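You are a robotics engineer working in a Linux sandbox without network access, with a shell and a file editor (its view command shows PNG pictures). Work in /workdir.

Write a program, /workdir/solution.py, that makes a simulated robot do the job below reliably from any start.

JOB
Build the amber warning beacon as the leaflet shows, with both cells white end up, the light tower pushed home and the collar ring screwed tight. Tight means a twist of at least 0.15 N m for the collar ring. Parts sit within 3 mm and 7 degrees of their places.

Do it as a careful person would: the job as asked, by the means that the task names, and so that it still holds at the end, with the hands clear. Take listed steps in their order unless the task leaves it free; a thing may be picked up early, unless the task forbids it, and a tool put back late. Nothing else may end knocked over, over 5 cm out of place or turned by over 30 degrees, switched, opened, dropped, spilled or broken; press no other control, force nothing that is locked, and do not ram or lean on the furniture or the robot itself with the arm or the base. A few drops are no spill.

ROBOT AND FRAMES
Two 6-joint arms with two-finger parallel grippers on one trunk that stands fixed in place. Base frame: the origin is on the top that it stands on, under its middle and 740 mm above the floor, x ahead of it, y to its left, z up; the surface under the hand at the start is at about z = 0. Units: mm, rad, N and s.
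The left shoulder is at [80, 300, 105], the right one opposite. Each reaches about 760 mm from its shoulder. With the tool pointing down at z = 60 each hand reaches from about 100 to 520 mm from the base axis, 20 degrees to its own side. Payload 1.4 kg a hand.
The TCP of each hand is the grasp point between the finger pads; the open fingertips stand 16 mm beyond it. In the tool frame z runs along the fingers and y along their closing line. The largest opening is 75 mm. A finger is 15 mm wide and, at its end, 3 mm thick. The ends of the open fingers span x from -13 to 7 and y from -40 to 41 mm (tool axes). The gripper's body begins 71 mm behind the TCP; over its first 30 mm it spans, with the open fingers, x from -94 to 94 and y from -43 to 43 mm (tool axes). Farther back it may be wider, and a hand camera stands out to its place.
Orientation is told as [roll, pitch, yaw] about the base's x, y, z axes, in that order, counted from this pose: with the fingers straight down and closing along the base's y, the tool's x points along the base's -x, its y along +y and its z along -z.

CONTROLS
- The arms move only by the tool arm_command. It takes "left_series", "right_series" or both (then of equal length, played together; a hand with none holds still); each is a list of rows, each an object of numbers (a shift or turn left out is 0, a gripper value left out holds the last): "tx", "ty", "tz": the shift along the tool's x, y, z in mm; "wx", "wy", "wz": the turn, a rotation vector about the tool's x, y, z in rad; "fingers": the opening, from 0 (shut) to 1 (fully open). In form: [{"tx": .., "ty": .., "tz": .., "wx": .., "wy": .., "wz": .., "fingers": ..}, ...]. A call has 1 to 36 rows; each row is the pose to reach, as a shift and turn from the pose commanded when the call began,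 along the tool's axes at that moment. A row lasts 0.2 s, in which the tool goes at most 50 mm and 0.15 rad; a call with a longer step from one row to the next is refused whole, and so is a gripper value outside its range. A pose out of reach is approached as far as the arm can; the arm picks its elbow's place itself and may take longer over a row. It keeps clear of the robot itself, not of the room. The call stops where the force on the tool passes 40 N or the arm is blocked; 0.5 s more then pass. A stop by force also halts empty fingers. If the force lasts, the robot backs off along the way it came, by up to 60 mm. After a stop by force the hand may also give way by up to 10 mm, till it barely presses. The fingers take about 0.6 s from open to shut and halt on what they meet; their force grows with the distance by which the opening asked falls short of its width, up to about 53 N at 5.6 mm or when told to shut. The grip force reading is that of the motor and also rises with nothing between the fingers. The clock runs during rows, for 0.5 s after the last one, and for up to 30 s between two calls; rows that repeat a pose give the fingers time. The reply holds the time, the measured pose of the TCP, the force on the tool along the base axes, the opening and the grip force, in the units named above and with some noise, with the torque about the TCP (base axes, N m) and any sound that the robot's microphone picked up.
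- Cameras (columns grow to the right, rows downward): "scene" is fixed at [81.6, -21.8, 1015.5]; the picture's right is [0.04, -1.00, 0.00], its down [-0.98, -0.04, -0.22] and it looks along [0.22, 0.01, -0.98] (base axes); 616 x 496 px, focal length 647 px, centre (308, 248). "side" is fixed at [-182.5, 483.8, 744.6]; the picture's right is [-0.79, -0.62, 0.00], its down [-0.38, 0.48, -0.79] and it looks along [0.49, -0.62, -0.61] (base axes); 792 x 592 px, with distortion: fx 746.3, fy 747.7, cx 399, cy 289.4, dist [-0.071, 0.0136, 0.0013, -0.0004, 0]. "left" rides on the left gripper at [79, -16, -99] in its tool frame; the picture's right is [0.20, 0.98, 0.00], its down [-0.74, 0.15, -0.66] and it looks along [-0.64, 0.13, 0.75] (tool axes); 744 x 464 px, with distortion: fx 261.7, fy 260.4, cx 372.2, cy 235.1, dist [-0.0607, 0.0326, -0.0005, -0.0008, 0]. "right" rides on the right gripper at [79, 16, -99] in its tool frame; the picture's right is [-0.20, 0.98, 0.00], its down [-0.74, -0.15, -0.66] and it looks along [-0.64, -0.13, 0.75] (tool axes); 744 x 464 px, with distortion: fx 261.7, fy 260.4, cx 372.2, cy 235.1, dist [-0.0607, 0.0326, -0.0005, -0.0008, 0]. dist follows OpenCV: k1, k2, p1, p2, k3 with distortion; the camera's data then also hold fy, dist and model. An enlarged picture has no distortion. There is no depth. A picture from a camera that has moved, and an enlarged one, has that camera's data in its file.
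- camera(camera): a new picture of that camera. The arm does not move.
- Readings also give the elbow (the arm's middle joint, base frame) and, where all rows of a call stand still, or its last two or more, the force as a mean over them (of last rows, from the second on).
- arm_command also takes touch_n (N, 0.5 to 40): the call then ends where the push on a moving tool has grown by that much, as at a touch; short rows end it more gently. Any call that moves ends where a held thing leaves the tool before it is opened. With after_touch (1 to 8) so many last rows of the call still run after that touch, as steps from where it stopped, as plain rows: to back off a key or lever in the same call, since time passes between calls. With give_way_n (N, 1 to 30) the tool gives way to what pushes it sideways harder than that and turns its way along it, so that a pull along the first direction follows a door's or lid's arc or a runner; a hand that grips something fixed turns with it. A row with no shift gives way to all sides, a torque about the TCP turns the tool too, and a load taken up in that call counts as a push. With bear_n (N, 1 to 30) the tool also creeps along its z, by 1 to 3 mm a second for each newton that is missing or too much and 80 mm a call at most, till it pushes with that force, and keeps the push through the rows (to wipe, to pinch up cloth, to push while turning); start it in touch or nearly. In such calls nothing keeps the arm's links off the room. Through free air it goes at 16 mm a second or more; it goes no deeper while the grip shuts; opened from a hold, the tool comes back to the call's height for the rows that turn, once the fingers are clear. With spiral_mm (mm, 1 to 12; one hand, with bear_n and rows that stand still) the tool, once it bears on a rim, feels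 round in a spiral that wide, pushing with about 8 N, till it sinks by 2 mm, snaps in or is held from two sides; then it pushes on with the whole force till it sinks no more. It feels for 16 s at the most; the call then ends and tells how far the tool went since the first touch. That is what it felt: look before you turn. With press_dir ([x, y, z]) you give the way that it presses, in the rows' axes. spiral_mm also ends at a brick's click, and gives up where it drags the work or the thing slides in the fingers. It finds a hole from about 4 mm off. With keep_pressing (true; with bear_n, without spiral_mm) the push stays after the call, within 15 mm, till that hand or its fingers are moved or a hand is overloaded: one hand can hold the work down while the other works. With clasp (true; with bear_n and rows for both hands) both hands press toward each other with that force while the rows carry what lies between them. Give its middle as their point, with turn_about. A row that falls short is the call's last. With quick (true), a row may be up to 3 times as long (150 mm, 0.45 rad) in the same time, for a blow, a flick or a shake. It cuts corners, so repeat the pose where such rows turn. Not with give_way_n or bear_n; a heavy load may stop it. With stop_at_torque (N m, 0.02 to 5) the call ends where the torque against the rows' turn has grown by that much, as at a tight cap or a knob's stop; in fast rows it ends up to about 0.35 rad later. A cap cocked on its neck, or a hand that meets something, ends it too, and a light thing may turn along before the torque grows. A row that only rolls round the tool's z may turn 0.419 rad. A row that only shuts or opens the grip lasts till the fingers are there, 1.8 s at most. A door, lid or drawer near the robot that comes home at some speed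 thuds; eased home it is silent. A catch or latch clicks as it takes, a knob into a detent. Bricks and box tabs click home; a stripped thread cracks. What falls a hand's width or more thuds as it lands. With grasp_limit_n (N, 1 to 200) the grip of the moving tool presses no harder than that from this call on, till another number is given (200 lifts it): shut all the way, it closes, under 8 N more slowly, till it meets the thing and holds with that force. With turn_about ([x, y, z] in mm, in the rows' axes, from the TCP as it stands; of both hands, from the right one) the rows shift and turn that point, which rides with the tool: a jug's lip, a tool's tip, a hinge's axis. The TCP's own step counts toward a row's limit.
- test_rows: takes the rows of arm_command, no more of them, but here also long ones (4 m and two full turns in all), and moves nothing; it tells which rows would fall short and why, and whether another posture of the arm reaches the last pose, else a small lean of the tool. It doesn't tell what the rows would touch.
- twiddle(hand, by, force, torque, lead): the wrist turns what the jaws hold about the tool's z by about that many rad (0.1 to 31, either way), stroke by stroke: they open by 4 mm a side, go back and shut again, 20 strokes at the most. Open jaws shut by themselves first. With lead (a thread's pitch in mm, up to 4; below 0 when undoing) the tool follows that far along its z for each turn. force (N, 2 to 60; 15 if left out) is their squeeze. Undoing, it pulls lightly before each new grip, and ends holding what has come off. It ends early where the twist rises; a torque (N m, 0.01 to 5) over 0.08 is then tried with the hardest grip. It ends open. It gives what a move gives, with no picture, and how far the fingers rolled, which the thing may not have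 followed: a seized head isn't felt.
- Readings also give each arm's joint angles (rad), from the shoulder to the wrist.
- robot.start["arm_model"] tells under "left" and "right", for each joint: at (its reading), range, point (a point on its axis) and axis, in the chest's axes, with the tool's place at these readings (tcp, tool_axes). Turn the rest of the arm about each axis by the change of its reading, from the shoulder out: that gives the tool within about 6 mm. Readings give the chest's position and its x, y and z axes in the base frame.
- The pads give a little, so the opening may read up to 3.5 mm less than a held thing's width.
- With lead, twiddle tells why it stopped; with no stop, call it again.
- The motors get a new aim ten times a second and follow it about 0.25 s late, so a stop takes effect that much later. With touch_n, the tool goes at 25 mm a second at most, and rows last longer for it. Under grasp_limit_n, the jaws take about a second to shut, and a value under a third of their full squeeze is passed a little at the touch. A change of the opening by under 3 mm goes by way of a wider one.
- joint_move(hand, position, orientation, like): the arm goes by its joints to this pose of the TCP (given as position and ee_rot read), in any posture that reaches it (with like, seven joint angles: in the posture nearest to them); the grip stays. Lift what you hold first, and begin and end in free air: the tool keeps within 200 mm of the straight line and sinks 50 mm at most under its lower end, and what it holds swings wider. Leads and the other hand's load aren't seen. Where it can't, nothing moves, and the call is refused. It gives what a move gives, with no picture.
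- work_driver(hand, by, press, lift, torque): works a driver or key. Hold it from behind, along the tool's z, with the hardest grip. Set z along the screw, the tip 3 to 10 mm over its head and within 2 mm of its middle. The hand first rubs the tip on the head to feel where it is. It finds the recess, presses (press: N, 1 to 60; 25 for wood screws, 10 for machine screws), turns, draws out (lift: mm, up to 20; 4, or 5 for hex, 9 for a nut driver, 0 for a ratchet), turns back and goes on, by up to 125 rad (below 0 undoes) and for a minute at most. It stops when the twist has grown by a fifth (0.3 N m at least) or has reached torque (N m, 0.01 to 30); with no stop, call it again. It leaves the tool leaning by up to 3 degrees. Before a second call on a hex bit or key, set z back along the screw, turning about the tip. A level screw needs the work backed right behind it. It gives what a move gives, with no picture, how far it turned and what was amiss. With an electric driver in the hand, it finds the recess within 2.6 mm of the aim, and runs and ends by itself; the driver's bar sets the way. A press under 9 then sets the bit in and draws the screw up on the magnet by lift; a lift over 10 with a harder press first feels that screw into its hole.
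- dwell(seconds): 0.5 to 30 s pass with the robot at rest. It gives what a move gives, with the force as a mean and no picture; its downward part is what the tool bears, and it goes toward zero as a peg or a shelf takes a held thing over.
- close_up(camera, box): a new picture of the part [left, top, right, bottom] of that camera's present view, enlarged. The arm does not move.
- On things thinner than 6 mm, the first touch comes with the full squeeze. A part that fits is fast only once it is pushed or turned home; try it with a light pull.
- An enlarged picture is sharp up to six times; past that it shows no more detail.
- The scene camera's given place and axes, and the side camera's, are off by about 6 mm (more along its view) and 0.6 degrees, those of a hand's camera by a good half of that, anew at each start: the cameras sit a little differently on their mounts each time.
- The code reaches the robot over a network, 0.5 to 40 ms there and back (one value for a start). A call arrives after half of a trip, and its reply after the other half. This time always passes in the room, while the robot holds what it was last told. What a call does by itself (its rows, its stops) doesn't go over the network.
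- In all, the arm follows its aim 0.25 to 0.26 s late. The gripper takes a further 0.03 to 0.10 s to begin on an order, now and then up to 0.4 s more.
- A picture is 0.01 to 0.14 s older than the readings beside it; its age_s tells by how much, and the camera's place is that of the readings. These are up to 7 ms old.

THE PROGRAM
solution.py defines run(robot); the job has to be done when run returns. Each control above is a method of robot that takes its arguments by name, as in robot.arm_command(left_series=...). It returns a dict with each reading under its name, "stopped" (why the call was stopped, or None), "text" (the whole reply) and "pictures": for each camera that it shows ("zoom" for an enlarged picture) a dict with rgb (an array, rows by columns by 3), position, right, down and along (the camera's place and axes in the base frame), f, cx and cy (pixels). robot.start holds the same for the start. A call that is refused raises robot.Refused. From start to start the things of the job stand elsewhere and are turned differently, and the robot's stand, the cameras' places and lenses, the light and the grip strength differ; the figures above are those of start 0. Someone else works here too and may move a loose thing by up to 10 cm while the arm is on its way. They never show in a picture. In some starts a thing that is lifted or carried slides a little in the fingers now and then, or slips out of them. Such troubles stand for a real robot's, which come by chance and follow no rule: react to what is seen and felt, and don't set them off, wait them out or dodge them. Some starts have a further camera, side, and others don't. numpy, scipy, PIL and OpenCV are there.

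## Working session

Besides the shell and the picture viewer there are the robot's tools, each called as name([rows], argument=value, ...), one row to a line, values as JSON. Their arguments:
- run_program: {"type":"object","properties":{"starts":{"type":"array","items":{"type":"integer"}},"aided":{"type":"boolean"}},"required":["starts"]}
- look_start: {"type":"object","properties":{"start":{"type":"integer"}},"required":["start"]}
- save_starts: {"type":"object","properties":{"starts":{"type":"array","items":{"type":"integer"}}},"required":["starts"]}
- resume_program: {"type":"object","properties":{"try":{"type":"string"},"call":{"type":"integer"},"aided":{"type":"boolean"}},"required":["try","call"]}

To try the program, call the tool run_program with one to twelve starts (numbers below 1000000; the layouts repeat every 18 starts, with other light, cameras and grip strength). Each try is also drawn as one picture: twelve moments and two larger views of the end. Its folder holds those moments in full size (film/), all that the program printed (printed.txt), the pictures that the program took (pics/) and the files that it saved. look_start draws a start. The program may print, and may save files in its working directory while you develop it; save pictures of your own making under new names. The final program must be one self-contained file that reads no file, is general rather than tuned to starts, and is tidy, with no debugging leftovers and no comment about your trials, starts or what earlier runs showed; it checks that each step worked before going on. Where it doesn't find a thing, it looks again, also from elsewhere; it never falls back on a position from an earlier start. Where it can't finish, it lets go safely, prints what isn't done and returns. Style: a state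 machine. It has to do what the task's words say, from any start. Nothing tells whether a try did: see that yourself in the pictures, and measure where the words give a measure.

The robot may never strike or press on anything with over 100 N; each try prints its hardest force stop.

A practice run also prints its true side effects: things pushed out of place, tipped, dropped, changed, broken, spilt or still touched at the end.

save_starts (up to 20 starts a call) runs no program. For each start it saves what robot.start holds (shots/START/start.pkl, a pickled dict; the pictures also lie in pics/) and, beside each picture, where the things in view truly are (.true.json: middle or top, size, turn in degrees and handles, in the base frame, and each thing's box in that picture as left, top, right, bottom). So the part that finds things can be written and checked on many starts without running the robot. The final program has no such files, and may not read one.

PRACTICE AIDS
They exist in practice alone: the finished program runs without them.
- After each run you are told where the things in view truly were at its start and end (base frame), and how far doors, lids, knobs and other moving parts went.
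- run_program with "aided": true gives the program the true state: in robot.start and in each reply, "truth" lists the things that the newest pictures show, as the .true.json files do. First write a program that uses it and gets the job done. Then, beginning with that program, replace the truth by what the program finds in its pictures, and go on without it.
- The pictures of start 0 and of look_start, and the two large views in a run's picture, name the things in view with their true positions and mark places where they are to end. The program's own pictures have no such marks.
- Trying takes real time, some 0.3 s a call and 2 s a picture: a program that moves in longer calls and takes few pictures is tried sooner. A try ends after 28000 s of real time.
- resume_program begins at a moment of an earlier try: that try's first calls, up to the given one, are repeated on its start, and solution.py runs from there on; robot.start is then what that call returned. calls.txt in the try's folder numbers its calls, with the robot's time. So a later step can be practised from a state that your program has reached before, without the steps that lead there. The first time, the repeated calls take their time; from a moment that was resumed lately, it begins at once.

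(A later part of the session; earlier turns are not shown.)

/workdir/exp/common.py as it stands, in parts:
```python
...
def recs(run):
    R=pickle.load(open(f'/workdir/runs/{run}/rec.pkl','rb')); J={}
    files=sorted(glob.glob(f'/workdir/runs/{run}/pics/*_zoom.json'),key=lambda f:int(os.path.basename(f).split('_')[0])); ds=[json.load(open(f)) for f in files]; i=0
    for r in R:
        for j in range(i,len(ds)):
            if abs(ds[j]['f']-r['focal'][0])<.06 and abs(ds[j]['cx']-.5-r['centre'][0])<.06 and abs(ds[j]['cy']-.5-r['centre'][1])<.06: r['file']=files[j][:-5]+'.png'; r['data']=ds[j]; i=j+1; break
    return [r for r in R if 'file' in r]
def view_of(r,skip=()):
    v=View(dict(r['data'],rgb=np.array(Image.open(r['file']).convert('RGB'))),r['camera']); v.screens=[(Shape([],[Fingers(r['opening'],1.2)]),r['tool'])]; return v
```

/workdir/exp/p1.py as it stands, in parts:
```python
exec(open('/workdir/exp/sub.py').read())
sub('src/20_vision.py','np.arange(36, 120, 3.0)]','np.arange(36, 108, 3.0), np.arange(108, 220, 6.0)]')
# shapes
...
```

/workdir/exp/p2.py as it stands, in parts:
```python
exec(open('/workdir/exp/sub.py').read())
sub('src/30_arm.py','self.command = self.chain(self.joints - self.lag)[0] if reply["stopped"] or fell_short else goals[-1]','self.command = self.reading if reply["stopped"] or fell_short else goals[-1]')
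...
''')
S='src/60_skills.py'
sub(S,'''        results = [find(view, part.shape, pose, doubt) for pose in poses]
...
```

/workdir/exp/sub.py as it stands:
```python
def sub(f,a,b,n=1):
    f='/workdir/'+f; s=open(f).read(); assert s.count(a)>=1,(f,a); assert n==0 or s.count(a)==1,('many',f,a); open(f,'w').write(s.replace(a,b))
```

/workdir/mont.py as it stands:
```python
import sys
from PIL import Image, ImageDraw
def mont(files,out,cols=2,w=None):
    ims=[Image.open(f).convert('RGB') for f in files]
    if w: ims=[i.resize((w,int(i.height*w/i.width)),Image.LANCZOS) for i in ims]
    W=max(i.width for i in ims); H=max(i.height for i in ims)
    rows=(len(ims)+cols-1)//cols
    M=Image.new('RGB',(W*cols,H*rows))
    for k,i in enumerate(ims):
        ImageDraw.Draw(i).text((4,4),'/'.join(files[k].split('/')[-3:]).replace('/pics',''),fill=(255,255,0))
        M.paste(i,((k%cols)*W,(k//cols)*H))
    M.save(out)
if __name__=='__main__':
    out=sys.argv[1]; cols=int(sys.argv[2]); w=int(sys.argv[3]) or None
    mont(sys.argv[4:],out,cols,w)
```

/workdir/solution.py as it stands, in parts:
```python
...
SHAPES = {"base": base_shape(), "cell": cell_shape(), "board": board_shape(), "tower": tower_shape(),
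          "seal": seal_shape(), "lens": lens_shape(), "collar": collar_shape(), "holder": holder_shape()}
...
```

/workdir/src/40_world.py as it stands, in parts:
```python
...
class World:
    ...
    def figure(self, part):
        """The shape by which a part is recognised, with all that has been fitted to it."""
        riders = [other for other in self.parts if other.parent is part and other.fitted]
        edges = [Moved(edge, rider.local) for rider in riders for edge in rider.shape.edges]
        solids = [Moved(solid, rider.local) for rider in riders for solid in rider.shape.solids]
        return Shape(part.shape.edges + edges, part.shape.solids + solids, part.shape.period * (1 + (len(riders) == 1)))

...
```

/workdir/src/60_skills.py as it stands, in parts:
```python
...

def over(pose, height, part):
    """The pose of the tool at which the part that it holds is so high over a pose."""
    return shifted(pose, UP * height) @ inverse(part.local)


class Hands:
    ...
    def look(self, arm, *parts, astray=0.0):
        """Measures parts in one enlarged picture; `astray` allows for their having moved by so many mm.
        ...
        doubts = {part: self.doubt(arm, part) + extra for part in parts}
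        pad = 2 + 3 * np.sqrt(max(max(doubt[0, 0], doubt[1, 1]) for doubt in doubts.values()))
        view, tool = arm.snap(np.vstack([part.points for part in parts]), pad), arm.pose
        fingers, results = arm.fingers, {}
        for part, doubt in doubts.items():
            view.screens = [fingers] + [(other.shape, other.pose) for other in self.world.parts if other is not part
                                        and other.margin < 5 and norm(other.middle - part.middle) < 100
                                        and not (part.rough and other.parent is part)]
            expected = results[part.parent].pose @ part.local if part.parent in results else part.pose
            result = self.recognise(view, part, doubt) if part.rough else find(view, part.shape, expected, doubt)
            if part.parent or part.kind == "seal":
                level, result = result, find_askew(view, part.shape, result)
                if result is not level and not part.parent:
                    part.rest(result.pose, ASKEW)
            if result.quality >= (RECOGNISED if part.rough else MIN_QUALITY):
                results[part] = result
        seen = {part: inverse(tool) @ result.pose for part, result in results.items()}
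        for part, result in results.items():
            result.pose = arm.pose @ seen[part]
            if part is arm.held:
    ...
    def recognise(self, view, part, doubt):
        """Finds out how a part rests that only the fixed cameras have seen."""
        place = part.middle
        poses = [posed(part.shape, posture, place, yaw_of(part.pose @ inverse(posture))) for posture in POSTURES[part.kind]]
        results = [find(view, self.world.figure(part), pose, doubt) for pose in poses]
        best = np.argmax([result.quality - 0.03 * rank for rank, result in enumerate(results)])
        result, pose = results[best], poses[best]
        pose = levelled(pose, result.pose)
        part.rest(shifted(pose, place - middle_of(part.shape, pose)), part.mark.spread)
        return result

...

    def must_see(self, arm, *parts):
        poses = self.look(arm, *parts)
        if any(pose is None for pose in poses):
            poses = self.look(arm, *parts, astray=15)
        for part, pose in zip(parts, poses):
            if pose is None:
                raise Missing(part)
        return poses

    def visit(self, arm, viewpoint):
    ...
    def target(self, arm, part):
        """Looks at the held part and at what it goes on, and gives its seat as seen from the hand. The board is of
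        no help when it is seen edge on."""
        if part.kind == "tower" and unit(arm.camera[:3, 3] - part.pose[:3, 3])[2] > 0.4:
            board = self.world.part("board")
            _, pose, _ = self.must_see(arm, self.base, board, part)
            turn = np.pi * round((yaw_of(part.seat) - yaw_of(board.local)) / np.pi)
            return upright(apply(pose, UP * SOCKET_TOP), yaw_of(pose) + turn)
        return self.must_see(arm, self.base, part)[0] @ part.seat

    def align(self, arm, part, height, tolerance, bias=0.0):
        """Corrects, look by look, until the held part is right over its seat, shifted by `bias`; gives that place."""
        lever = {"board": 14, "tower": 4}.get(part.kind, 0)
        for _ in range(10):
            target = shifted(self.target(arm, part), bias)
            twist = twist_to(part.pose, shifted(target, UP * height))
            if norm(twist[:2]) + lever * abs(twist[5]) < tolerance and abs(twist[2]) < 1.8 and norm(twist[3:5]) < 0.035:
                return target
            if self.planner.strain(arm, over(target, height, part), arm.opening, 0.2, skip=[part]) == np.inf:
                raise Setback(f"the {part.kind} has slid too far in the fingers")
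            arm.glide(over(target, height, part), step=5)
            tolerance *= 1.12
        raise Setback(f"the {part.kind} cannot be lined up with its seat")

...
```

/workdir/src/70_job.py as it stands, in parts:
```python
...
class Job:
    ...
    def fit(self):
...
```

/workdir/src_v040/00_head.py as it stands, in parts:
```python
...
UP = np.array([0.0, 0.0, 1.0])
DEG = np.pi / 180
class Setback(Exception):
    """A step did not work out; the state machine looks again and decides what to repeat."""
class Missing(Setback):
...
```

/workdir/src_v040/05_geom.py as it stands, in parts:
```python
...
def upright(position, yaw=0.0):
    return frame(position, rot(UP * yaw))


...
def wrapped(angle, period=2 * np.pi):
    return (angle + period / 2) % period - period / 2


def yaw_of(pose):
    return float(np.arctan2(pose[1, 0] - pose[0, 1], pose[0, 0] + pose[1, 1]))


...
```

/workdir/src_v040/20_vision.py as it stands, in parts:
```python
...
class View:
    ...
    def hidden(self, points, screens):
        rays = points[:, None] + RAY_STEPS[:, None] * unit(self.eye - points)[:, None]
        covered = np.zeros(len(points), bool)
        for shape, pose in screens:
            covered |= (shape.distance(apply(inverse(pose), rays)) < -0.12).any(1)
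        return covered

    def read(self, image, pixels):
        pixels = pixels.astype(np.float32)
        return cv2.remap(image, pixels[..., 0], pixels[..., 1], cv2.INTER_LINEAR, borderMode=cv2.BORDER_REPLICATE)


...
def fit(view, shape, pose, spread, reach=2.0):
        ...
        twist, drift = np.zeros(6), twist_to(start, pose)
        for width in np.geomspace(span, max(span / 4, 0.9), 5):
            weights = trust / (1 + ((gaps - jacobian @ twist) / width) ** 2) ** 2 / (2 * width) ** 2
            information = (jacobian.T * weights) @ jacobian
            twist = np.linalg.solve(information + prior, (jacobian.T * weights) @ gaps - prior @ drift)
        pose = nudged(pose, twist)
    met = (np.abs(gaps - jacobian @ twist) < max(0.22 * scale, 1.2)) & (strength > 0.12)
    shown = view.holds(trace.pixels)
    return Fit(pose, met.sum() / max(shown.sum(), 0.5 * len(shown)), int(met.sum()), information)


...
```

```bash
cd /workdir && d=runs/036_start147/my; ls $d | sed -n '18,60p' | tr '\n' ' '; python mont.py pics/m1.png 3 480 $d/069* $d/073* $d/075* $d/079* $d/083* $d/093* ; sed -n '/^\[73 /,/^\[80 /p' runs/036_start147/log.txt | grep "  arm r\|look base" | cut -c1-220; sed -n '/^\[95 /,/^\[140 /p' runs/036_start147/log.txt | grep -v "  arm r\|STATE\|FINGERS" | sed 's/ sd \[[^]]*\]//' | cut -c1-140 | tail -42
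```

```text
059_base.jpg 061_cell.jpg 065_cell.jpg 069_cell.jpg 073_cell.jpg 075_base_cell.jpg 077_base_cell.jpg 079_base_cell.jpg 081_base_cell.jpg 083_base_cell.jpg 085_base_cell.jpg 087_base_cell.jpg 089_base_cell.jpg 091_base_cell.jpg 093_base_cell.jpg 097_base_cell.jpg 099_base_cell.jpg 101_base_cell.jpg 102_base_cell.jpg 105_cell.jpg 111_cell.jpg 112_cell.jpg 115_cell.jpg 117_cell.jpg 120_cell.jpg 127_cell.jpg 131_cell.jpg 133_base_cell.jpg 134_base_cell.jpg 136_base_cell.jpg 137_base_cell.jpg 140_cell.jpg 146_cell.jpg 148_base.jpg 150_base.jpg 152_base.jpg 155_base.jpg 159_base.jpg 161_base.jpg 167_base.jpg 169_cell.jpg 172_cell.jpg 179_cell.jpg [74 144s]    arm r 17  F [0.0, -0.2, 5.8] T [-0.03, 0.0, -0.01] w 14.4 16.8  
[75 144s] look base q 0.46 n 173 moved [2.45 1.26 3.01] [-0.3  0.6 -0.3] sd [1.7 1.8 1.8] -> [ 297.1 -178.5    3. ] yaw -4.2 tilt 0.7
[76 146s]    arm r 2  F [-1.8, -0.3, 5.0] T [-0.01, -0.04, 0.0] w 14.4 16.8  
[77 146s] look base q 0.52 n 196 moved [0.19 0.67 0.04] [-0.2  1.3  0.4] sd [1.6 1.6 1.6] -> [ 295.  -178.8    0.1] yaw -3.9 tilt 1.3
[78 147s]    arm r 2  F [-0.9, 0.3, 5.8] T [-0.02, -0.02, 0.0] w 14.4 17.0  
[79 147s] look base q 0.63 n 238 moved [-0.3   0.25 -2.05] [ 0.1 -0.  -1.2] sd [1.5 1.5 1.5] -> [ 294.5 -179.1   -2. ] yaw -5.4 tilt 0.1
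[80 150s]    arm r 4  F [-0.7, -0.3, 5.4] T [0.01, 0.01, -0.03] w 14.4 16.9  
[102 170s] look cell q 0.60 n 25 moved [0.74 0.22 0.51] [ 0.4 -0.3 -0. ] -> [ 301.3 -180.    59. ] yaw -4.6 tilt 2.5
[102 170s] look cell q 0.76 n 35 moved [-5.05 -3.6  -0.93] [-9.6 12.2 -0.4] -> [ 296.3 -183.6   58.1] yaw -5.2 tilt 17.7
[102 170s]   off cell away -8.59 side 3.93 h 18.38 [-5.6 14.  21.1]
[102 170s] !! SETBACK fit the cell has slid too far in the fingers | align:1886 < g:2379 < insert:1896 < g:2379
[102 170s] == RECOVER cell
[103 174s] == SET_ASIDE cell
[103 174s] PUT_DOWN right 
[105 180s] look cell q 0.63 n 44 moved [-0.21  0.71  0.27] [7.2 0.5 0. ] -> [ 357.  -154.1   30.1] yaw 54.8 tilt 11.2
[105 180s] look cell q 0.63 n 44 moved [ 0.01  0.28 -0.04] [ 0.1 -0.3  0.1] -> [ 357.  -153.9   30. ] yaw 54.8 tilt 11.2
[111 185s] look cell q 0.36 n 32 moved [  0.53 -10.85  -0.64] [-0.1 -0.   0. ] -> [ 355.8 -164.9    1.6] yaw 54.8 tilt 17.8
[112 185s] look cell q 0.34 n 30 moved [ 0.36 -9.18 -1.12] [-0.   0.1 -0. ] -> [ 355.7 -163.2    1.2] yaw 54.8 tilt 17.8
[112 185s] !! SETBACK set_aside the cell is not where it was expected | must_see:1750 < put_down:1865 < g:2379 < set_aside:2209
[112 185s] == RECOVER cell
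[113 187s] == MEASURE cell
[113 187s] INSPECT cell
[115 191s] look cell q 0.90 n 104 moved [-0.43 -4.19  0.94] [-0.1 -0.1  0. ] -> [ 354.6 -154.2    0.9] yaw 54.8 tilt 0.1
[115 191s] look cell q 0.12 n 10 moved [ 5.14 -7.92 -0.08] [ 0.  0. 12.] -> [ 347.6 -153.4    7.4] yaw 82.1 tilt 90.0
[115 191s] == FETCH cell
[115 191s] DIRECT cell
[115 191s] direct => (np.float64(0.28), ('right', 0, 'skew 0', 3, False)) cpu 0.7
[115 191s] PICK right cell 
[117 194s] look cell q 0.77 n 89 moved [-0.54 -0.03  0.97] [ 0.  -0.2  0. ] -> [ 354.4 -153.9    1. ] yaw 53.8 tilt 0.2
[120 196s] look cell q 0.82 n 95 moved [-0.16 -0.61  0.85] [ 0.  -0.3  0. ] -> [ 354.7 -154.4    0.9] yaw 53.9 tilt 0.3
[127 201s] look cell q 0.69 n 79 moved [-0.43 -0.12 -0.11] [-0.1  0.1  0. ] -> [ 354.4 -154.1   -0.1] yaw 54.2 tilt 0.1
[131 205s] look cell q 0.82 n 66 moved [-1.88 -0.46  2.42] [ 0.2 -0.9  0. ] -> [ 351.8 -155.8   22.1] yaw 54.1 tilt 0.6
[131 205s] == FIT cell
[131 205s] INSERT right cell 3
[132 207s] ALIGN right cell 26 1.5
[133 207s] look base q 0.37 n 139 moved [-2.78 -2.95  1.95] [-0.1 -0.6  0.2] -> [ 292.5 -182.5    2. ] yaw -5.0 tilt 0.5
[133 207s] look cell q 0.77 n 61 moved [-0.71 -0.19  1.37] [ 0.1 -0.5 -0. ] -> [ 312.9 -176.6   67.3] yaw 54.7 tilt 2.2
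[134 207s] look base q 0.67 n 247 moved [-1.01 -2.01  1.74] [  1.7  -3.  -13.1] -> [ 294.3 -181.6    1.8] yaw -18.3 tilt 3.2
[134 207s] look cell q 0.78 n 62 moved [-0.67 -0.11  1.29] [ 0.  -0.2  0. ] -> [ 313.2 -176.5   67.1] yaw 54.8 tilt 2.2
[134 207s]   off cell away 14.68 side 5.53 h 25.62 [-1.2  0.9 13. ]
[136 210s] look base q 0.22 n 81 moved [ 0.15 -2.48  0.99] [-0.1 -0.1 -0.2] -> [ 295.3 -182.1    1.1] yaw -5.6 tilt 0.2
[136 210s] look cell q 0.75 n 60 moved [-1.18 -0.05  1.57] [-0.  -0.3 -0. ] -> [ 304.9 -183.5   69.5] yaw 41.9 tilt 4.8
[137 210s] look base q 0.26 n 96 moved [-0.22 -2.63  2.34] [-0.3  0.2 -5.5] -> [ 294.9 -182.3    2.4] yaw -11.0 tilt 0.5
[137 210s] look cell q 0.76 n 60 moved [-1.01 -0.06  1.35] [-0.1 -0.2 -0. ] -> [ 305.1 -183.5   69.3] yaw 41.9 tilt 4.7
[137 210s] !! SETBACK fit the base is not where it was expected | must_see:1750 < target:1875 < target:2435 < align:1881
[137 210s] == RECOVER cell
[138 213s] == SET_ASIDE cell
[138 213s] PUT_DOWN right 
[140 216s] look cell q 0.82 n 67 moved [-1.09  1.06  1.44] [-0.8 -1.2  0. ] -> [ 365.  -165.4   30.2] yaw -0.2 tilt 1.3
```

View /workdir/pics/m1.png

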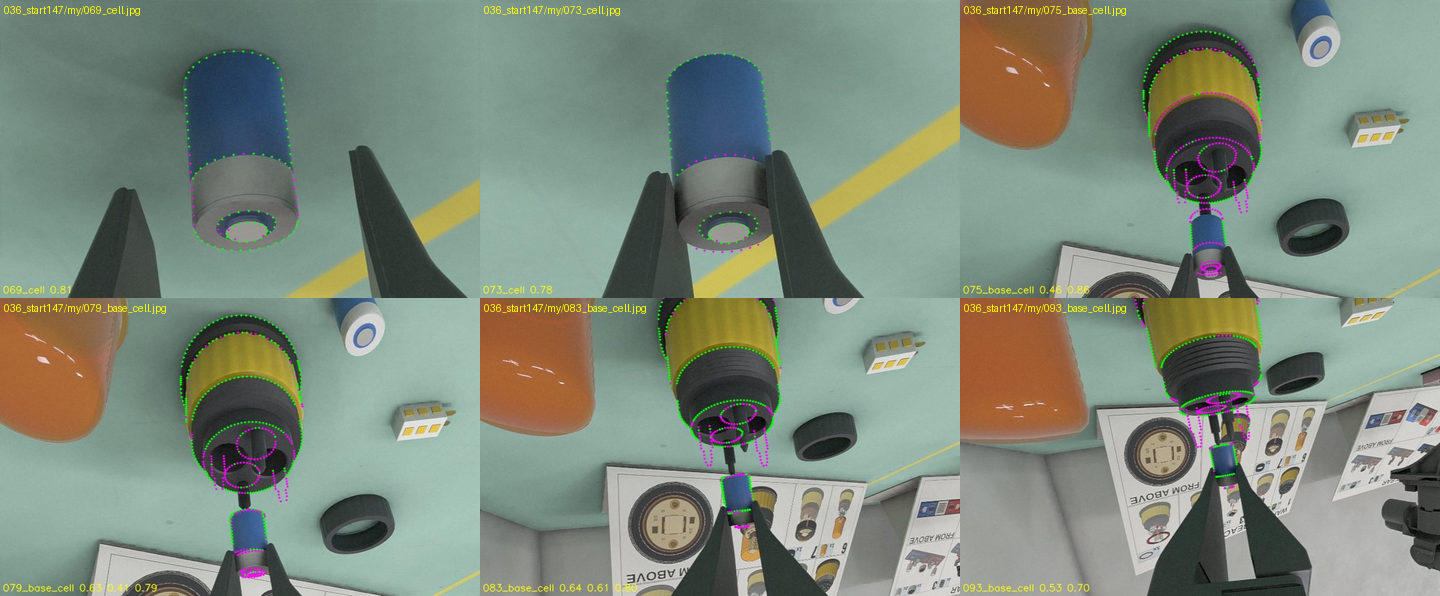

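```bash
cd /workdir && sed -n '1,/^\[61 /p' runs/036_start147/log.txt | grep "look base\|==\|scan\|site =>\|PICK\|PUT" | sed 's/ sd \[[^]]*\]//' | cut -c1-170; grep "look base" runs/036_start149/log.txt | sed 's/ sd \[[^]]*\]//' | cut -c1-130 | awk '{split($1,a,"["); if (a[2]>185 && a[2]<215) print}'; d=runs/036_start147/my; ls $d | head -20 | tr '\n' ' '
```

```text
[2 0s] == SEARCH cell
[9 0s] scan scene cpu 29 found [('base', 337, -137, 0.61), ('cell', 378, 112, 0.56), ('cell', 252, -140, 0.54), ('board', 206, -62, 0.51), ('tower', 291, -68, 0.5), ('sea
[13 33s] == MEASURE cell
[16 36s] look base q 0.66 n 251 moved [-16.58 -17.11   2.58] [ -2.6   1.7 -84.4] -> [ 319.9 -154.5    2.6] yaw 7.7 tilt 2.9
[19 40s] look base q 0.63 n 238 moved [ 3.27  0.89 -0.2 ] [ -0.6  -0.1 -17.9] -> [ 333.4 -145.    -0.2] yaw -10.9 tilt 0.6
[22 45s] look base q 0.62 n 234 moved [-0.67 -1.14  0.24] [0.6 0.5 0.1] -> [ 330.3 -146.     0.2] yaw -3.9 tilt 0.7
[24 48s] look base q 0.61 n 228 moved [ 0.71 -0.93  0.16] [ 0.1 -0.  -0.3] -> [ 332.1 -144.9    0.2] yaw -3.6 tilt 0.1
[24 48s] == MEASURE cell
[26 50s] == MEASURE cell
[28 56s] == MEASURE cell
[30 59s] == MEASURE cell
[32 62s] == MEASURE cell
[34 65s] == MEASURE cell
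[36 66s] == MEASURE cell
[38 70s] == MEASURE cell
[40 77s] == SITE cell
[40 77s] site => ('right', (np.float64(0.5235987755982988), 0), 'skew 0', 0.0, '[ 295. -180.    0.] yaw -3.0 tilt 0.1') cpu 24.6
[40 77s] PICK right base 
[42 104s] look base q 0.58 n 225 moved [ 0.45  0.63 -0.23] [ 0.1 -0.  -0.3] -> [ 334.5 -140.2   -0.2] yaw -3.5 tilt 0.1
[45 107s] look base q 0.62 n 230 moved [ 0.27  0.45 -0.3 ] [ 0.2  0.  -0.2] -> [ 334.5 -140.1   -0.3] yaw -3.5 tilt 0.1
[47 108s] look base q 0.64 n 235 moved [ 0.3   0.12 -0.53] [ 0.1 -0.  -0.2] -> [ 334.6 -140.4   -0.5] yaw -3.7 tilt 0.1
[51 114s] look base q 0.58 n 202 moved [-0.14 -0.01 -0.02] [ 0.1 -0.1  0.2] -> [ 334.  -140.7   53.6] yaw -3.3 tilt 0.6
[51 114s] look base q 0.60 n 211 moved [-0.01  0.01  0.01] [0.1 0.  1.8] -> [ 334.  -140.7   53.7] yaw -1.5 tilt 0.6
[51 114s] PUT_DOWN right 
[53 118s] look base q 0.58 n 204 moved [-0.06 -0.    0.01] [ 0.   0.1 -0.4] -> [ 296.7 -178.3   26.4] yaw -3.6 tilt 0.4
[53 118s] look base q 0.60 n 211 moved [-0.   -0.02  0.02] [-0.1 -0.1 13.8] -> [ 296.7 -178.3   26.4] yaw 10.2 tilt 0.4
[59 125s] look base q 0.63 n 241 moved [-0.89  0.32  0.61] [ 0.   0.1 -1.3] -> [ 294.1 -179.7    0.6] yaw -4.3 tilt 0.1
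[59 125s] == FETCH cell
[59 125s] PICK right cell 
[197 281s] look base q 0.09 n 1 moved [-0.03 -0.01 -0.  ] [-0.  0. -0.] -> [ 354.9 -286.3    0. ] yaw 32.9 tilt 0.1
[198 281s] look base q 0.50 n 7 moved [ 1.03  2.04 -0.05] [ -0.1   0.  -25.8] -> [ 356.  -284.3   -0. ] yaw 7.1 tilt 0.2
[200 284s] look base q 0.00 n 0 moved [0. 0. 0.] [0. 0. 0.] -> [ 355.8 -285.9    0. ] yaw 32.1 tilt 0.1
[201 284s] look base q 0.40 n 12 moved [-8.78 -0.74  0.89] [ -0.   0. -24.] -> [ 347.  -286.6    0.9] yaw 8.2 tilt 0.1
[212 302s] look base q 0.86 n 374 moved [-1.    0.9   0.61] [-0.   0.1  1.4] -> [ 354.8 -284.9    0.6] yaw 33.5 tilt 0.1
016_base.jpg 019_base.jpg 022_base.jpg 024_base.jpg 026_tower.jpg 028_collar.jpg 030_cell.jpg 032_board.jpg 034_holder.jpg 036_seal.jpg 038_cell.jpg 040_lens.jpg 042_base.jpg 045_base.jpg 047_base.jpg 051_base.jpg 053_base.jpg 059_base.jpg 061_cell.jpg 065_cell.jpg 
```

```bash
cd /workdir && d=runs/036_start149/my; sed -n '/^\[183 /,/^\[222 /p' runs/036_start149/log.txt | grep -v "  arm r\|STATE\|FINGERS" | sed 's/ sd \[[^]]*\]//' | cut -c1-150 | tail -36; sed -n '/^\[333 /,/^\[350 /p' runs/036_start151/log.txt | grep -v "STATE\|FINGERS" | sed 's/ sd \[[^]]*\]//; s/ T \[[^]]*\]//' | cut -c1-150;  e=runs/036_start151/my; ls $e | grep "^3[34]" | tr '\n' ' '; python mont.py pics/m1.png 3 480 $d/197* $d/198* $d/201* $(ls $e/33[5-9]* $e/34[0-4]* | tail -3)
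```

```text
[190 266s] look tower q 0.88 n 92 moved [0.12 0.29 0.23] [0.3 0.  0.1] -> [ 305.5 -211.2    6.8] yaw -177.3 tilt 89.7
[194 271s] look tower q 0.91 n 48 moved [ 1.04 -1.75 -0.56] [-1.7 -0.8  1.5] -> [ 306.5 -212.9   28.7] yaw -162.6 tilt 91.9
[194 271s] == FIT tower
[194 271s] INSERT right tower 3
[196 281s] ALIGN right tower 22 1.5
[197 281s] look base q 0.09 n 1 moved [-0.03 -0.01 -0.  ] [-0.  0. -0.] -> [ 354.9 -286.3    0. ] yaw 32.9 tilt 0.1
[197 281s] look board q 1.00 n 17 moved [-0.48  2.43  0.46] [-0.7 -0.4  0.1] -> [ 354.6 -283.9   66.5] yaw 33.1 tilt 0.8
[197 281s] look tower q 0.87 n 46 moved [ 0.26 -0.57 -1.24] [ 0.3  1.4 -0.4] -> [ 355.7 -289.    99.1] yaw 32.2 tilt 1.8
[198 281s] look base q 0.50 n 7 moved [ 1.03  2.04 -0.05] [ -0.1   0.  -25.8] -> [ 356.  -284.3   -0. ] yaw 7.1 tilt 0.2
[198 281s] look board q 0.88 n 14 moved [-2.92 -2.16 -0.02] [-0.3  0.2 26. ] -> [ 353.2 -286.3   65.9] yaw 33.1 tilt 0.5
[198 281s] look tower q 0.88 n 46 moved [-1.73 -2.72 -1.47] [ 0.4  2.7 -0.3] -> [ 353.8 -291.1   99.1] yaw 32.2 tilt 2.3
[198 281s]   off tower away 3.52 side -2.75 h 22.81 [ 0.2 -0.1 -0.6]
[200 284s] look base q 0.00 n 0 moved [0. 0. 0.] [0. 0. 0.] -> [ 355.8 -285.9    0. ] yaw 32.1 tilt 0.1
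[200 284s] look board q 0.94 n 16 moved [-2.82 -1.    0.17] [-0.3  0.1  0.6] -> [ 353.  -286.8   66.2] yaw 32.7 tilt 0.4
[200 284s] look tower q 0.88 n 46 moved [ 0.04 -0.42 -1.29] [ 0.7  2.  -0.1] -> [ 352.9 -288.7   97. ] yaw 32.6 tilt 2.2
[201 284s] look base q 0.40 n 12 moved [-8.78 -0.74  0.89] [ -0.   0. -24.] -> [ 347.  -286.6    0.9] yaw 8.2 tilt 0.1
[201 284s] look board q 1.00 n 15 moved [-2.89 -0.95  0.43] [-0.4 -0.   1.3] -> [ 352.9 -286.8   66.4] yaw 33.4 tilt 0.4
[201 284s] look tower q 0.89 n 48 moved [-0.48  0.07 -0.73] [1.3 2.5 0.2] -> [ 352.4 -288.1   97.5] yaw 32.8 tilt 2.9
[201 284s] !! SETBACK fit the base is not where it was expected | must_see:1750 < target:1872 < target:2435 < align:1881
[201 284s] == RECOVER tower
[202 287s] == SET_ASIDE tower
[202 287s] PUT_DOWN right 
[204 293s] look tower q 0.77 n 41 moved [ 0.93  1.1  -0.67] [ 0.8 -1.3  1.3] -> [ 422.7 -323.    39.7] yaw -41.9 tilt 91.2
[210 299s] look tower q 0.88 n 73 moved [ 0.44 -0.31 -2.17] [0.1 0.  0.6] -> [ 420.9 -324.8    8.5] yaw -44.5 tilt 90.1
[210 299s] == MEASURE tower
[210 299s] INSPECT base
[212 302s] look base q 0.86 n 374 moved [-1.    0.9   0.61] [-0.   0.1  1.4] -> [ 354.8 -284.9    0.6] yaw 33.5 tilt 0.1
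[212 302s] == SITE tower
[212 302s] SITE 
[212 302s] site => None cpu 0.6
[212 302s] == FETCH tower
[212 302s] DIRECT tower
[212 302s] direct => (np.float64(0.88), ('right', (0, -35), 'skew 0', 3, False)) cpu 0.3
[212 302s] PICK right tower 
[214 309s] look tower q 0.89 n 70 moved [ 1.06  0.35 -2.95] [-0.3  0.1  0.3] -> [ 420.9 -325.1    7.6] yaw -44.0 tilt 89.7
[217 311s] look tower q 0.57 n 45 moved [-3.42 -0.97 -1.06] [ 0.1  0.  -0.2] -> [ 416.6 -326.6    9.4] yaw -44.5 tilt 90.0
[333 465s]    arm r 4  F [-0.1, 0.1, -0.4] w 63.8 0.0  head pan, tilt: [-0.429, 1.077]
[334 465s] look lens q 0.84 n 111 moved [-0.2   0.46 -0.4 ] [-0.1  0.9  0. ] -> [ 181.  -365.    -0.5] yaw -0.2 tilt 0.8
[335 466s]    arm r 2  F [0.8, -0.5, 0.0] w 63.8 0.0  head pan, tilt: [-0.429, 1.077]
[336 467s]    arm r 1  F [-0.1, -0.6, 0.6] w 63.8 0.1  head pan, tilt: [-0.429, 1.077]
[337 467s] look lens q 0.85 n 112 moved [-0.    0.67 -0.37] [-0.3  0.8  0. ] -> [ 181.2 -364.6   -0.4] yaw -0.3 tilt 0.8
[338 469s]    arm r 2  F [0.1, -0.5, -0.7] w 48.8 0.0  head pan, tilt: [-0.429, 1.077]
[339 470s]    arm r 1 {'grasp_limit_n': 15} F [0.0, 0.2, 0.3] w 42.9 11.8  head pan, tilt: [-0.429, 1.077]
[340 472s]    arm r 7  F [0.4, 0.4, -0.6] w 42.9 12.2  head pan, tilt: [-0.429, 1.077]
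[341 472s] look lens q 0.84 n 91 moved [-0.59  0.03 -0.2 ] [ 0.1  0.2 -0. ] -> [ 181.  -365.    47.1] yaw 1.0 tilt 0.9
[341 472s] == FIT lens
[341 472s] INSERT right lens 0
[342 476s]    arm r 15  F [-1.6, -1.8, -0.9] w 42.9 11.5  head pan, tilt: [-0.429, 1.077]
[342 476s] ALIGN right lens 62 1.5
[343 476s] look base q 0.84 n 194 moved [-1.62 -0.49  1.08] [-0.2 -0.1  0. ] -> [ 353.7 -194.3    1.1] yaw -129.8 tilt 0.2
[343 476s] look lens q 0.71 n 77 moved [ 1.25 -0.44 -0.11] [-0.5 -1.3  0. ] -> [ 356.8 -194.9  112.4] yaw -40.0 tilt 1.7
[343 476s]   off lens away 2.60 side 0.46 h 61.53 [-0.4 -0.7 -0.2]
[343 476s] !! SETBACK fit the lens has slid too far in the fingers | align:1886 < g:2379 < insert:1896 < g:2379
[343 476s] == RECOVER lens
[344 478s]    arm r 1  F [0.9, 0.1, -0.5] w 42.9 11.6  head pan, tilt: [-0.429, 1.077]
[344 478s] == FIT lens
[344 478s] INSERT right lens 0
[345 481s]    arm r 13  F [1.4, -0.1, 1.6] w 42.9 12.0  head pan, tilt: [-0.429, 1.077]
[345 481s] ALIGN right lens 62 1.5
[346 481s] look base q 0.92 n 195 moved [ 0.65 -0.87  0.83] [-0.2  0.   1.1] -> [ 355.5 -194.9    0.9] yaw -128.8 tilt 0.2
[346 481s] look lens q 0.81 n 87 moved [-0.24  0.88 -0.2 ] [ 1.1  0.2 -0. ] -> [ 354.9 -193.1  111.3] yaw -84.8 tilt 1.0
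[346 481s]   off lens away -1.42 side 0.05 h 60.52 [ 0.6  0.5 -1. ]
[347 485s]    arm r 8  F [0.2, 0.1, 0.3] w 42.9 11.6  head pan, tilt: [-0.429, 1.077]
[347 485s] ALIGN right lens 24 0.9
[348 485s] look base q 0.90 n 168 moved [0.24 0.23 0.5 ] [-0.2  0.   0. ] -> [ 355.2 -194.     0.6] yaw -129.7 tilt 0.2
[348 485s] look lens q 0.86 n 93 moved [ 0.48 -1.01 -0.04] [-1.3 -0.6  0. ] -> [ 355.8 -194.6   76.3] yaw -84.2 tilt 1.4
[348 485s]   off lens away 0.52 side 0.22 h 25.91 [-0.6 -0.2  0.6]
[349 487s]    arm r 1  F [0.8, -0.6, 0.1] w 42.9 12.2  head pan, tilt: [-0.429, 1.077]
[350 487s] look base q 0.91 n 166 moved [ 0.4  -0.45  0.66] [-0.  0.  0.] -> [ 355.5 -194.6    0.7] yaw -129.7 tilt 0.0
331_lens.jpg 334_lens.jpg 337_lens.jpg 341_lens.jpg 343_base_lens.jpg 346_base_lens.jpg 348_base_lens.jpg 
```

View /workdir/pics/m1.png

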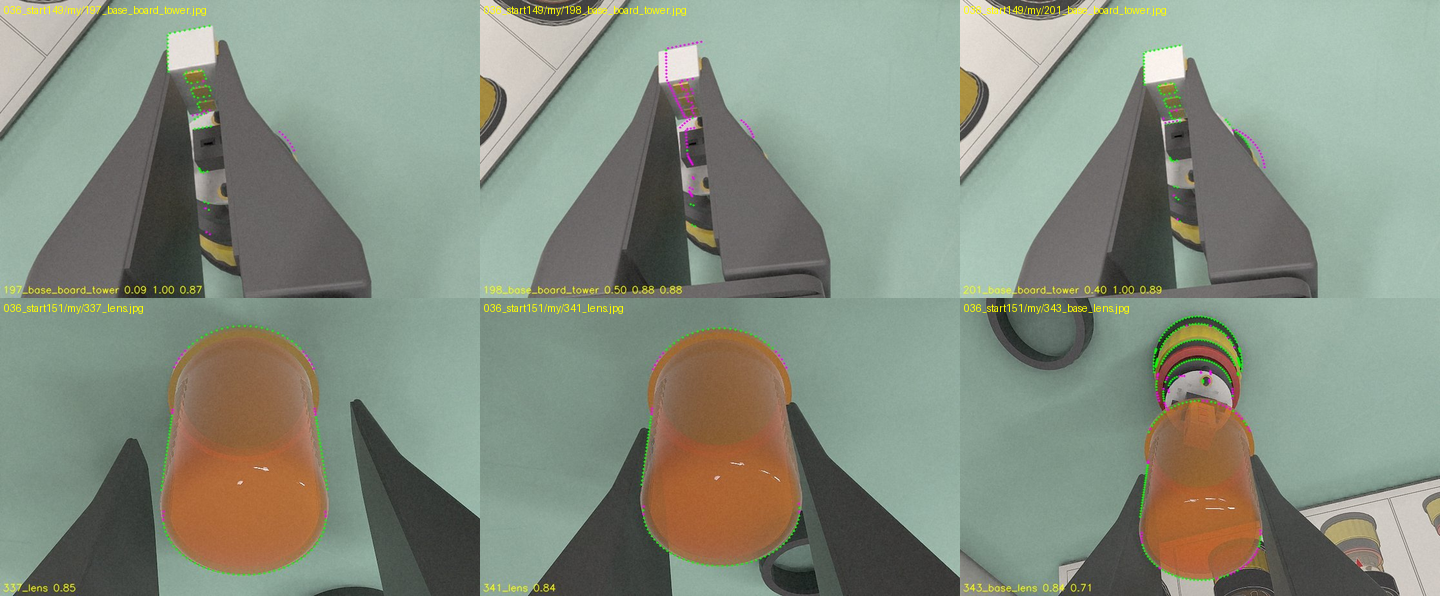

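```bash
cd /workdir && for r in runs/036_start14[6-9] runs/036_start151 runs/033_start1{09,1[0-6]}; do echo $r $(awk '/DIRECT tower/{getline; print}' $r/log.txt | sed 's/.*direct => //; s/np.float64//' | cut -c1-48 | tr '\n' ' '); awk '/INSERT right tower/{f=1} /CHECK|SETBACK/{f=0} f && /look base/{printf "%s/%s ", $6,$8} f && /look board/{printf "[%s/%s] ", $6,$8}' $r/log.txt | cut -c1-200; echo; done; cat exp/dry1.txt
```

```text
runs/036_start146 (inf, None) cpu 0.3 ((1.01), ('right', (0, -30), 'skew 0', 3, False)
0.68/39 [1.00/38] 0.69/36 [0.97/33] 0.71/35 [0.97/33] 

runs/036_start147 ((2.02), ('right', (0, -35), 'skew 13', 3, False
0.84/51 [1.00/42] 0.82/60 [1.00/40] 0.83/64 [0.98/42] 0.81/66 [1.00/44] 0.85/75 [0.98/45] 

runs/036_start148 ((2.46), ('right', (0, -18), 'skew 0', 3, False)
0.71/20 [0.91/40] 0.95/18 [0.95/41] 0.84/21 [1.00/23] 0.81/21 [0.96/26] 

runs/036_start149 ((2.68), ('right', (0, -18), 'skew 13', 3, False ((0.88), ('right', (0, -35), 'skew 0', 3, False)
0.09/1 [1.00/17] 0.50/7 [0.88/14] 0.00/0 [0.94/16] 0.40/12 [1.00/15] 0.75/89 [1.00/45] 0.77/84 [1.00/38] 0.76/89 [1.00/41] 0.78/84 [1.00/38] 0.80/86 [1.00/39] 0.80/89 [1.00/40] 0.83/85 [1.00/38] 0.79/

runs/036_start151 ((1.89), ('right', (0, -12), 'skew 0', 3, False)
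0.86/12 [0.97/39] 0.93/13 [0.94/34] 0.93/14 [1.00/21] 0.93/14 [0.90/18] 

runs/033_start109 ((2.29), ('right', (1, 35), 3, False)) cpu 0.1
0.74/158 [0.60/73] [0.60/72] 0.74/161 [0.60/74] [0.63/74] 0.72/155 [0.60/76] [0.61/78] 0.75/161 [0.60/75] [0.61/77] 0.75/170 [0.63/64] [0.65/63] 0.77/178 [0.67/84] 0.76/184 [0.67/84] 0.78/183 [0.63/79

runs/033_start110 (inf, None) cpu 0.0 ((0.88), ('right', (0, -35), 3, False)) cpu 0.1 ((0.57), ('right', (3, -12), 3, False)) cpu 0.1
0.69/78 [1.00/39] 0.71/67 [1.00/35] 0.75/73 [1.00/38] 0.71/65 [1.00/37] 0.75/191 [0.12/19] [0.28/47] 0.78/197 [0.25/31] [0.38/40] 0.73/189 [0.17/24] [0.48/41] 0.76/191 [0.31/38] [0.44/43] 

runs/033_start111 (inf, None) cpu 0.1 ((4.67), ('right', (1, 12), 3, False)) cpu 0.1 ((2.36), ('right', (1, 24), 3, False)) cpu 0.1 ((0.72), ('right', (3, -12), 3, False)) cpu 0.1
0.75/135 [0.45/46] [0.47/45] 0.70/137 [0.48/47] [0.49/50] 0.71/136 [0.72/83] 0.71/140 [0.56/64] [0.57/56] 0.79/157 [0.49/54] [0.55/62] 0.73/143 [0.47/50] [0.48/52] 0.77/161 [0.46/56] [0.45/54] 0.74/15

runs/033_start112

runs/033_start113

runs/033_start114

runs/033_start115 ((0.93), ('right', (0, -24), 3, False)) cpu 0.1 ((0.93), ('right', (0, -24), 3, False)) cpu 0.1 ((0.93), ('right', (0, -24), 3, False)) cpu 0.0 ((0.93), ('right', (0, -24), 3, False)) cpu 0.0 ((0.95), ('right', (0, -24), 3, False)) cpu 0.1 ((0.96), ('right', (0, -24), 3, False)) cpu 0.0

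runs/033_start116 ((2.13), ('right', (0, -12), 3, False)) cpu 0.1 ((0.88), ('right', (0, -35), 3, False)) cpu 0.1 ((2.11), ('right', (0, -12), 3, False)) cpu 0.1
0.74/23 [0.83/43] 0.87/33 [0.80/45] 0.89/31 [0.86/37] 0.97/28 [0.95/36] 0.85/22 [0.95/21] 0.83/20 [1.00/21] 0.88/21 [1.00/21] 0.92/24 [1.00/21] 0.90/18 [0.28/9] [0.95/38] 0.90/18 [0.13/5] [0.30/8] 1.0
```

```bash
cd /workdir && cat > exp/a20.py <<'EOF'
exec(open('/workdir/exp/common.py').read())
for run in sorted(os.listdir('runs')):
    if run[:3] not in('033','035','036') or not os.path.exists(f'runs/{run}/rec.pkl'): continue
    R=[r for r in recs(run) if r['name'].split('_')[1:]==['base']][:2]; out=[]
    for r in R:
        f=r['fits'][-1]; v=view_of(r); t0=time.process_time(); S=SHAPES['base']; sp=[1,1,1,.01,.01,.1]
        F=[fit(v,S,fit(v,S,f['pose']@upright(0*UP,y),sp,2.0).pose,sp,1.0) for y in np.arange(0,180,15)*DEG]
        b=max(F,key=lambda r:r.quality); o=max(r.quality for r in F if abs(wrapped(yaw_of(r.pose)-yaw_of(b.pose),np.pi))>8*DEG)
        out.append('was %.2f best %.2f other %.2f dyaw %4.0f cpu %.1f'%(f['quality'],b.quality,o,wrapped(yaw_of(b.pose)-yaw_of(f['pose']),np.pi)/DEG,time.process_time()-t0))
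    print(run,' | '.join(out))
EOF
python exp/a20.py; cat exp/dry1.txt
```

```text
033_start109 was 0.85 best 0.86 other 0.67 dyaw   -0 cpu 1.7 | was 0.76 best 0.76 other 0.62 dyaw    0 cpu 1.8
033_start110 was 0.81 best 0.81 other 0.66 dyaw   -0 cpu 1.8 | was 0.76 best 0.76 other 0.65 dyaw   -0 cpu 1.7
033_start111 was 0.77 best 0.77 other 0.69 dyaw    0 cpu 1.9 | was 0.73 best 0.73 other 0.61 dyaw   -0 cpu 1.7
033_start112 was 0.79 best 0.79 other 0.69 dyaw    0 cpu 1.7 | was 0.79 best 0.80 other 0.66 dyaw    0 cpu 1.8
033_start113 was 0.81 best 0.81 other 0.67 dyaw    0 cpu 1.5 | was 0.78 best 0.78 other 0.65 dyaw    1 cpu 1.7
033_start114 was 0.88 best 0.88 other 0.69 dyaw   -0 cpu 1.7 | was 0.88 best 0.88 other 0.67 dyaw    0 cpu 1.7
033_start115 was 0.90 best 0.90 other 0.72 dyaw    0 cpu 1.6 | was 0.82 best 0.82 other 0.67 dyaw   -0 cpu 1.8
033_start116 was 0.80 best 0.80 other 0.69 dyaw    0 cpu 1.8 | was 0.78 best 0.78 other 0.64 dyaw    0 cpu 1.9
035_start128 was 0.83 best 0.83 other 0.71 dyaw    0 cpu 1.5 | was 0.77 best 0.78 other 0.65 dyaw    1 cpu 1.8
035_start129 was 0.84 best 0.84 other 0.71 dyaw    0 cpu 1.5 | was 0.76 best 0.76 other 0.66 dyaw    0 cpu 1.6
035_start130 was 0.80 best 0.80 other 0.64 dyaw   -1 cpu 1.8 | was 0.78 best 0.78 other 0.65 dyaw    0 cpu 1.6
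035_start131 was 0.80 best 0.79 other 0.70 dyaw   -0 cpu 1.5 | was 0.78 best 0.78 other 0.66 dyaw   -0 cpu 1.6
036_start146 was 0.81 best 0.81 other 0.67 dyaw    0 cpu 1.5 | was 0.75 best 0.75 other 0.65 dyaw    0 cpu 1.8
036_start147 was 0.66 best 0.85 other 0.67 dyaw   80 cpu 1.5 | was 0.63 best 0.75 other 0.64 dyaw  -82 cpu 1.4
036_start148 was 0.31 best 0.36 other 0.34 dyaw  -76 cpu 1.3 | was 0.17 best 0.17 other 0.16 dyaw  -43 cpu 1.6
036_start149 was 0.79 best 0.79 other 0.68 dyaw    0 cpu 1.4 | was 0.80 best 0.79 other 0.68 dyaw    0 cpu 1.8
036_start150 was 0.87 best 0.87 other 0.70 dyaw   -0 cpu 1.6 | was 0.85 best 0.85 other 0.65 dyaw    0 cpu 1.4
036_start151 was 0.88 best 0.87 other 0.71 dyaw    0 cpu 1.7 | was 0.82 best 0.82 other 0.66 dyaw   -0 cpu 1.7
0 1 cpu 67 base 220,-120,18 base>220,-120 tower(1,0)>355,-225 tower(0,-35) |
```

```bash
cd /workdir && python - <<'EOF'
exec(open('exp/sub.py').read())
f='src/60_skills.py'
sub(f,'''def over(pose''','''def find_turn(view, shape, result):
    """Tries every turn of a thing that is round but for its small features; gives the best fit."""
    spread = [1, 1, 1, 0.01, 0.01, 0.1]
    poses = [fit(view, shape, result.pose @ upright(0 * UP, yaw), spread).pose for yaw in np.arange(0, shape.period, 15 * DEG)]
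    return max([result] + [fit(view, shape, pose, spread, 1.0) for pose in poses], key=lambda result: result.quality)


def over(pose''')
sub(f,'''        result, pose = results[best], poses[best]
''','''        result, pose = results[best], poses[best]
        if part is self.base:
            result = find_turn(view, self.world.figure(part), result)
''')
sub(f,'''            expected = results[part.parent].pose @ part.local if part.parent in results else part.pose
''','''            expected = results[part.parent].pose @ part.local if part.parent in results else part.pose
            if part.parent is self.base and self.base not in results:
                doubt = doubt + self.doubt(arm, self.base)
''')
sub(f,'''    def must_see(self, arm, *parts):
        poses = self.look(arm, *parts)
        if any(pose is None for pose in poses):
            poses = self.look(arm, *parts, astray=15)
        for part, pose in zip(parts, poses):
            if pose is None:
                raise Missing(part)
        return poses
''','''    def must_see(self, arm, *parts, besides=()):
        """Gives the poses of parts, after a wider search if need be. Parts `besides` them may be hidden."""
        for astray in (0, 15):
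            poses = self.look(arm, *besides, *parts, astray=astray)[len(besides):]
            missing = [part for part, pose in zip(parts, poses) if pose is None]
            if not missing:
                return poses
        raise Missing(missing[0])
''')
sub(f,'''            _, pose, _ = self.must_see(arm, self.base, board, part)''','''            pose, _ = self.must_see(arm, board, part, besides=[self.base])''')
sub(f,'raise Setback(f"the {part.kind} has slid too far in the fingers")','raise Setback(f"the {part.kind} cannot be brought over its seat as it is held")')
sub('src/20_vision.py','max(shown.sum(), 0.5 * len(shown))','max(shown.sum(), 0.5 * len(shown), 24)')
EOF
sed -n '1,/^\[30 /p' runs/036_start148/log.txt | grep "look base\|==\|scan\|SETB" | cut -c1-200; d=runs/036_start148/my; python mont.py pics/m1.png 3 480 $(ls $d/*base.jpg | head -3)
```

```text
[2 0s] == SEARCH cell
[12 0s] scan scene cpu 62 found [('base', 293, -391, 0.56), ('board', 131, -476, 0.58), ('tower', 209, -395, 0.39), ('seal', 180, -190, 0.82), ('lens', 443, -447, 0.67)] lost ['cell', 'cell', 'collar'
[19 35s] scan scene cpu 4 found [('cell', 445, -200, 0.52), ('cell', 393, -289, 0.45), ('collar', 387, -347, 0.34)] lost []
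[20 35s] == MEASURE cell
[23 44s] look base q 0.31 n 107 moved [-9.08 51.33 -2.63] [  4.3  -1.3 -48.6] sd [17.  17.3  7.3] -> [ 283.9 -339.2   -2.6] yaw 89.0 tilt 4.4
[26 48s] look base q 0.17 n 52 moved [-3.79 43.67 -0.08] [  0.9  -0.9 -67.1] sd [17.6 17.4  8.7] -> [ 289.2 -346.9   -0.1] yaw 21.9 tilt 1.2
[29 53s] look base q 0.91 n 343 moved [-8.58 52.15 -3.51] [ -3.2   1.5 -66.7] sd [17.9 18.4  8.8] -> [ 284.4 -338.4   -3.5] yaw -44.7 tilt 3.3
```

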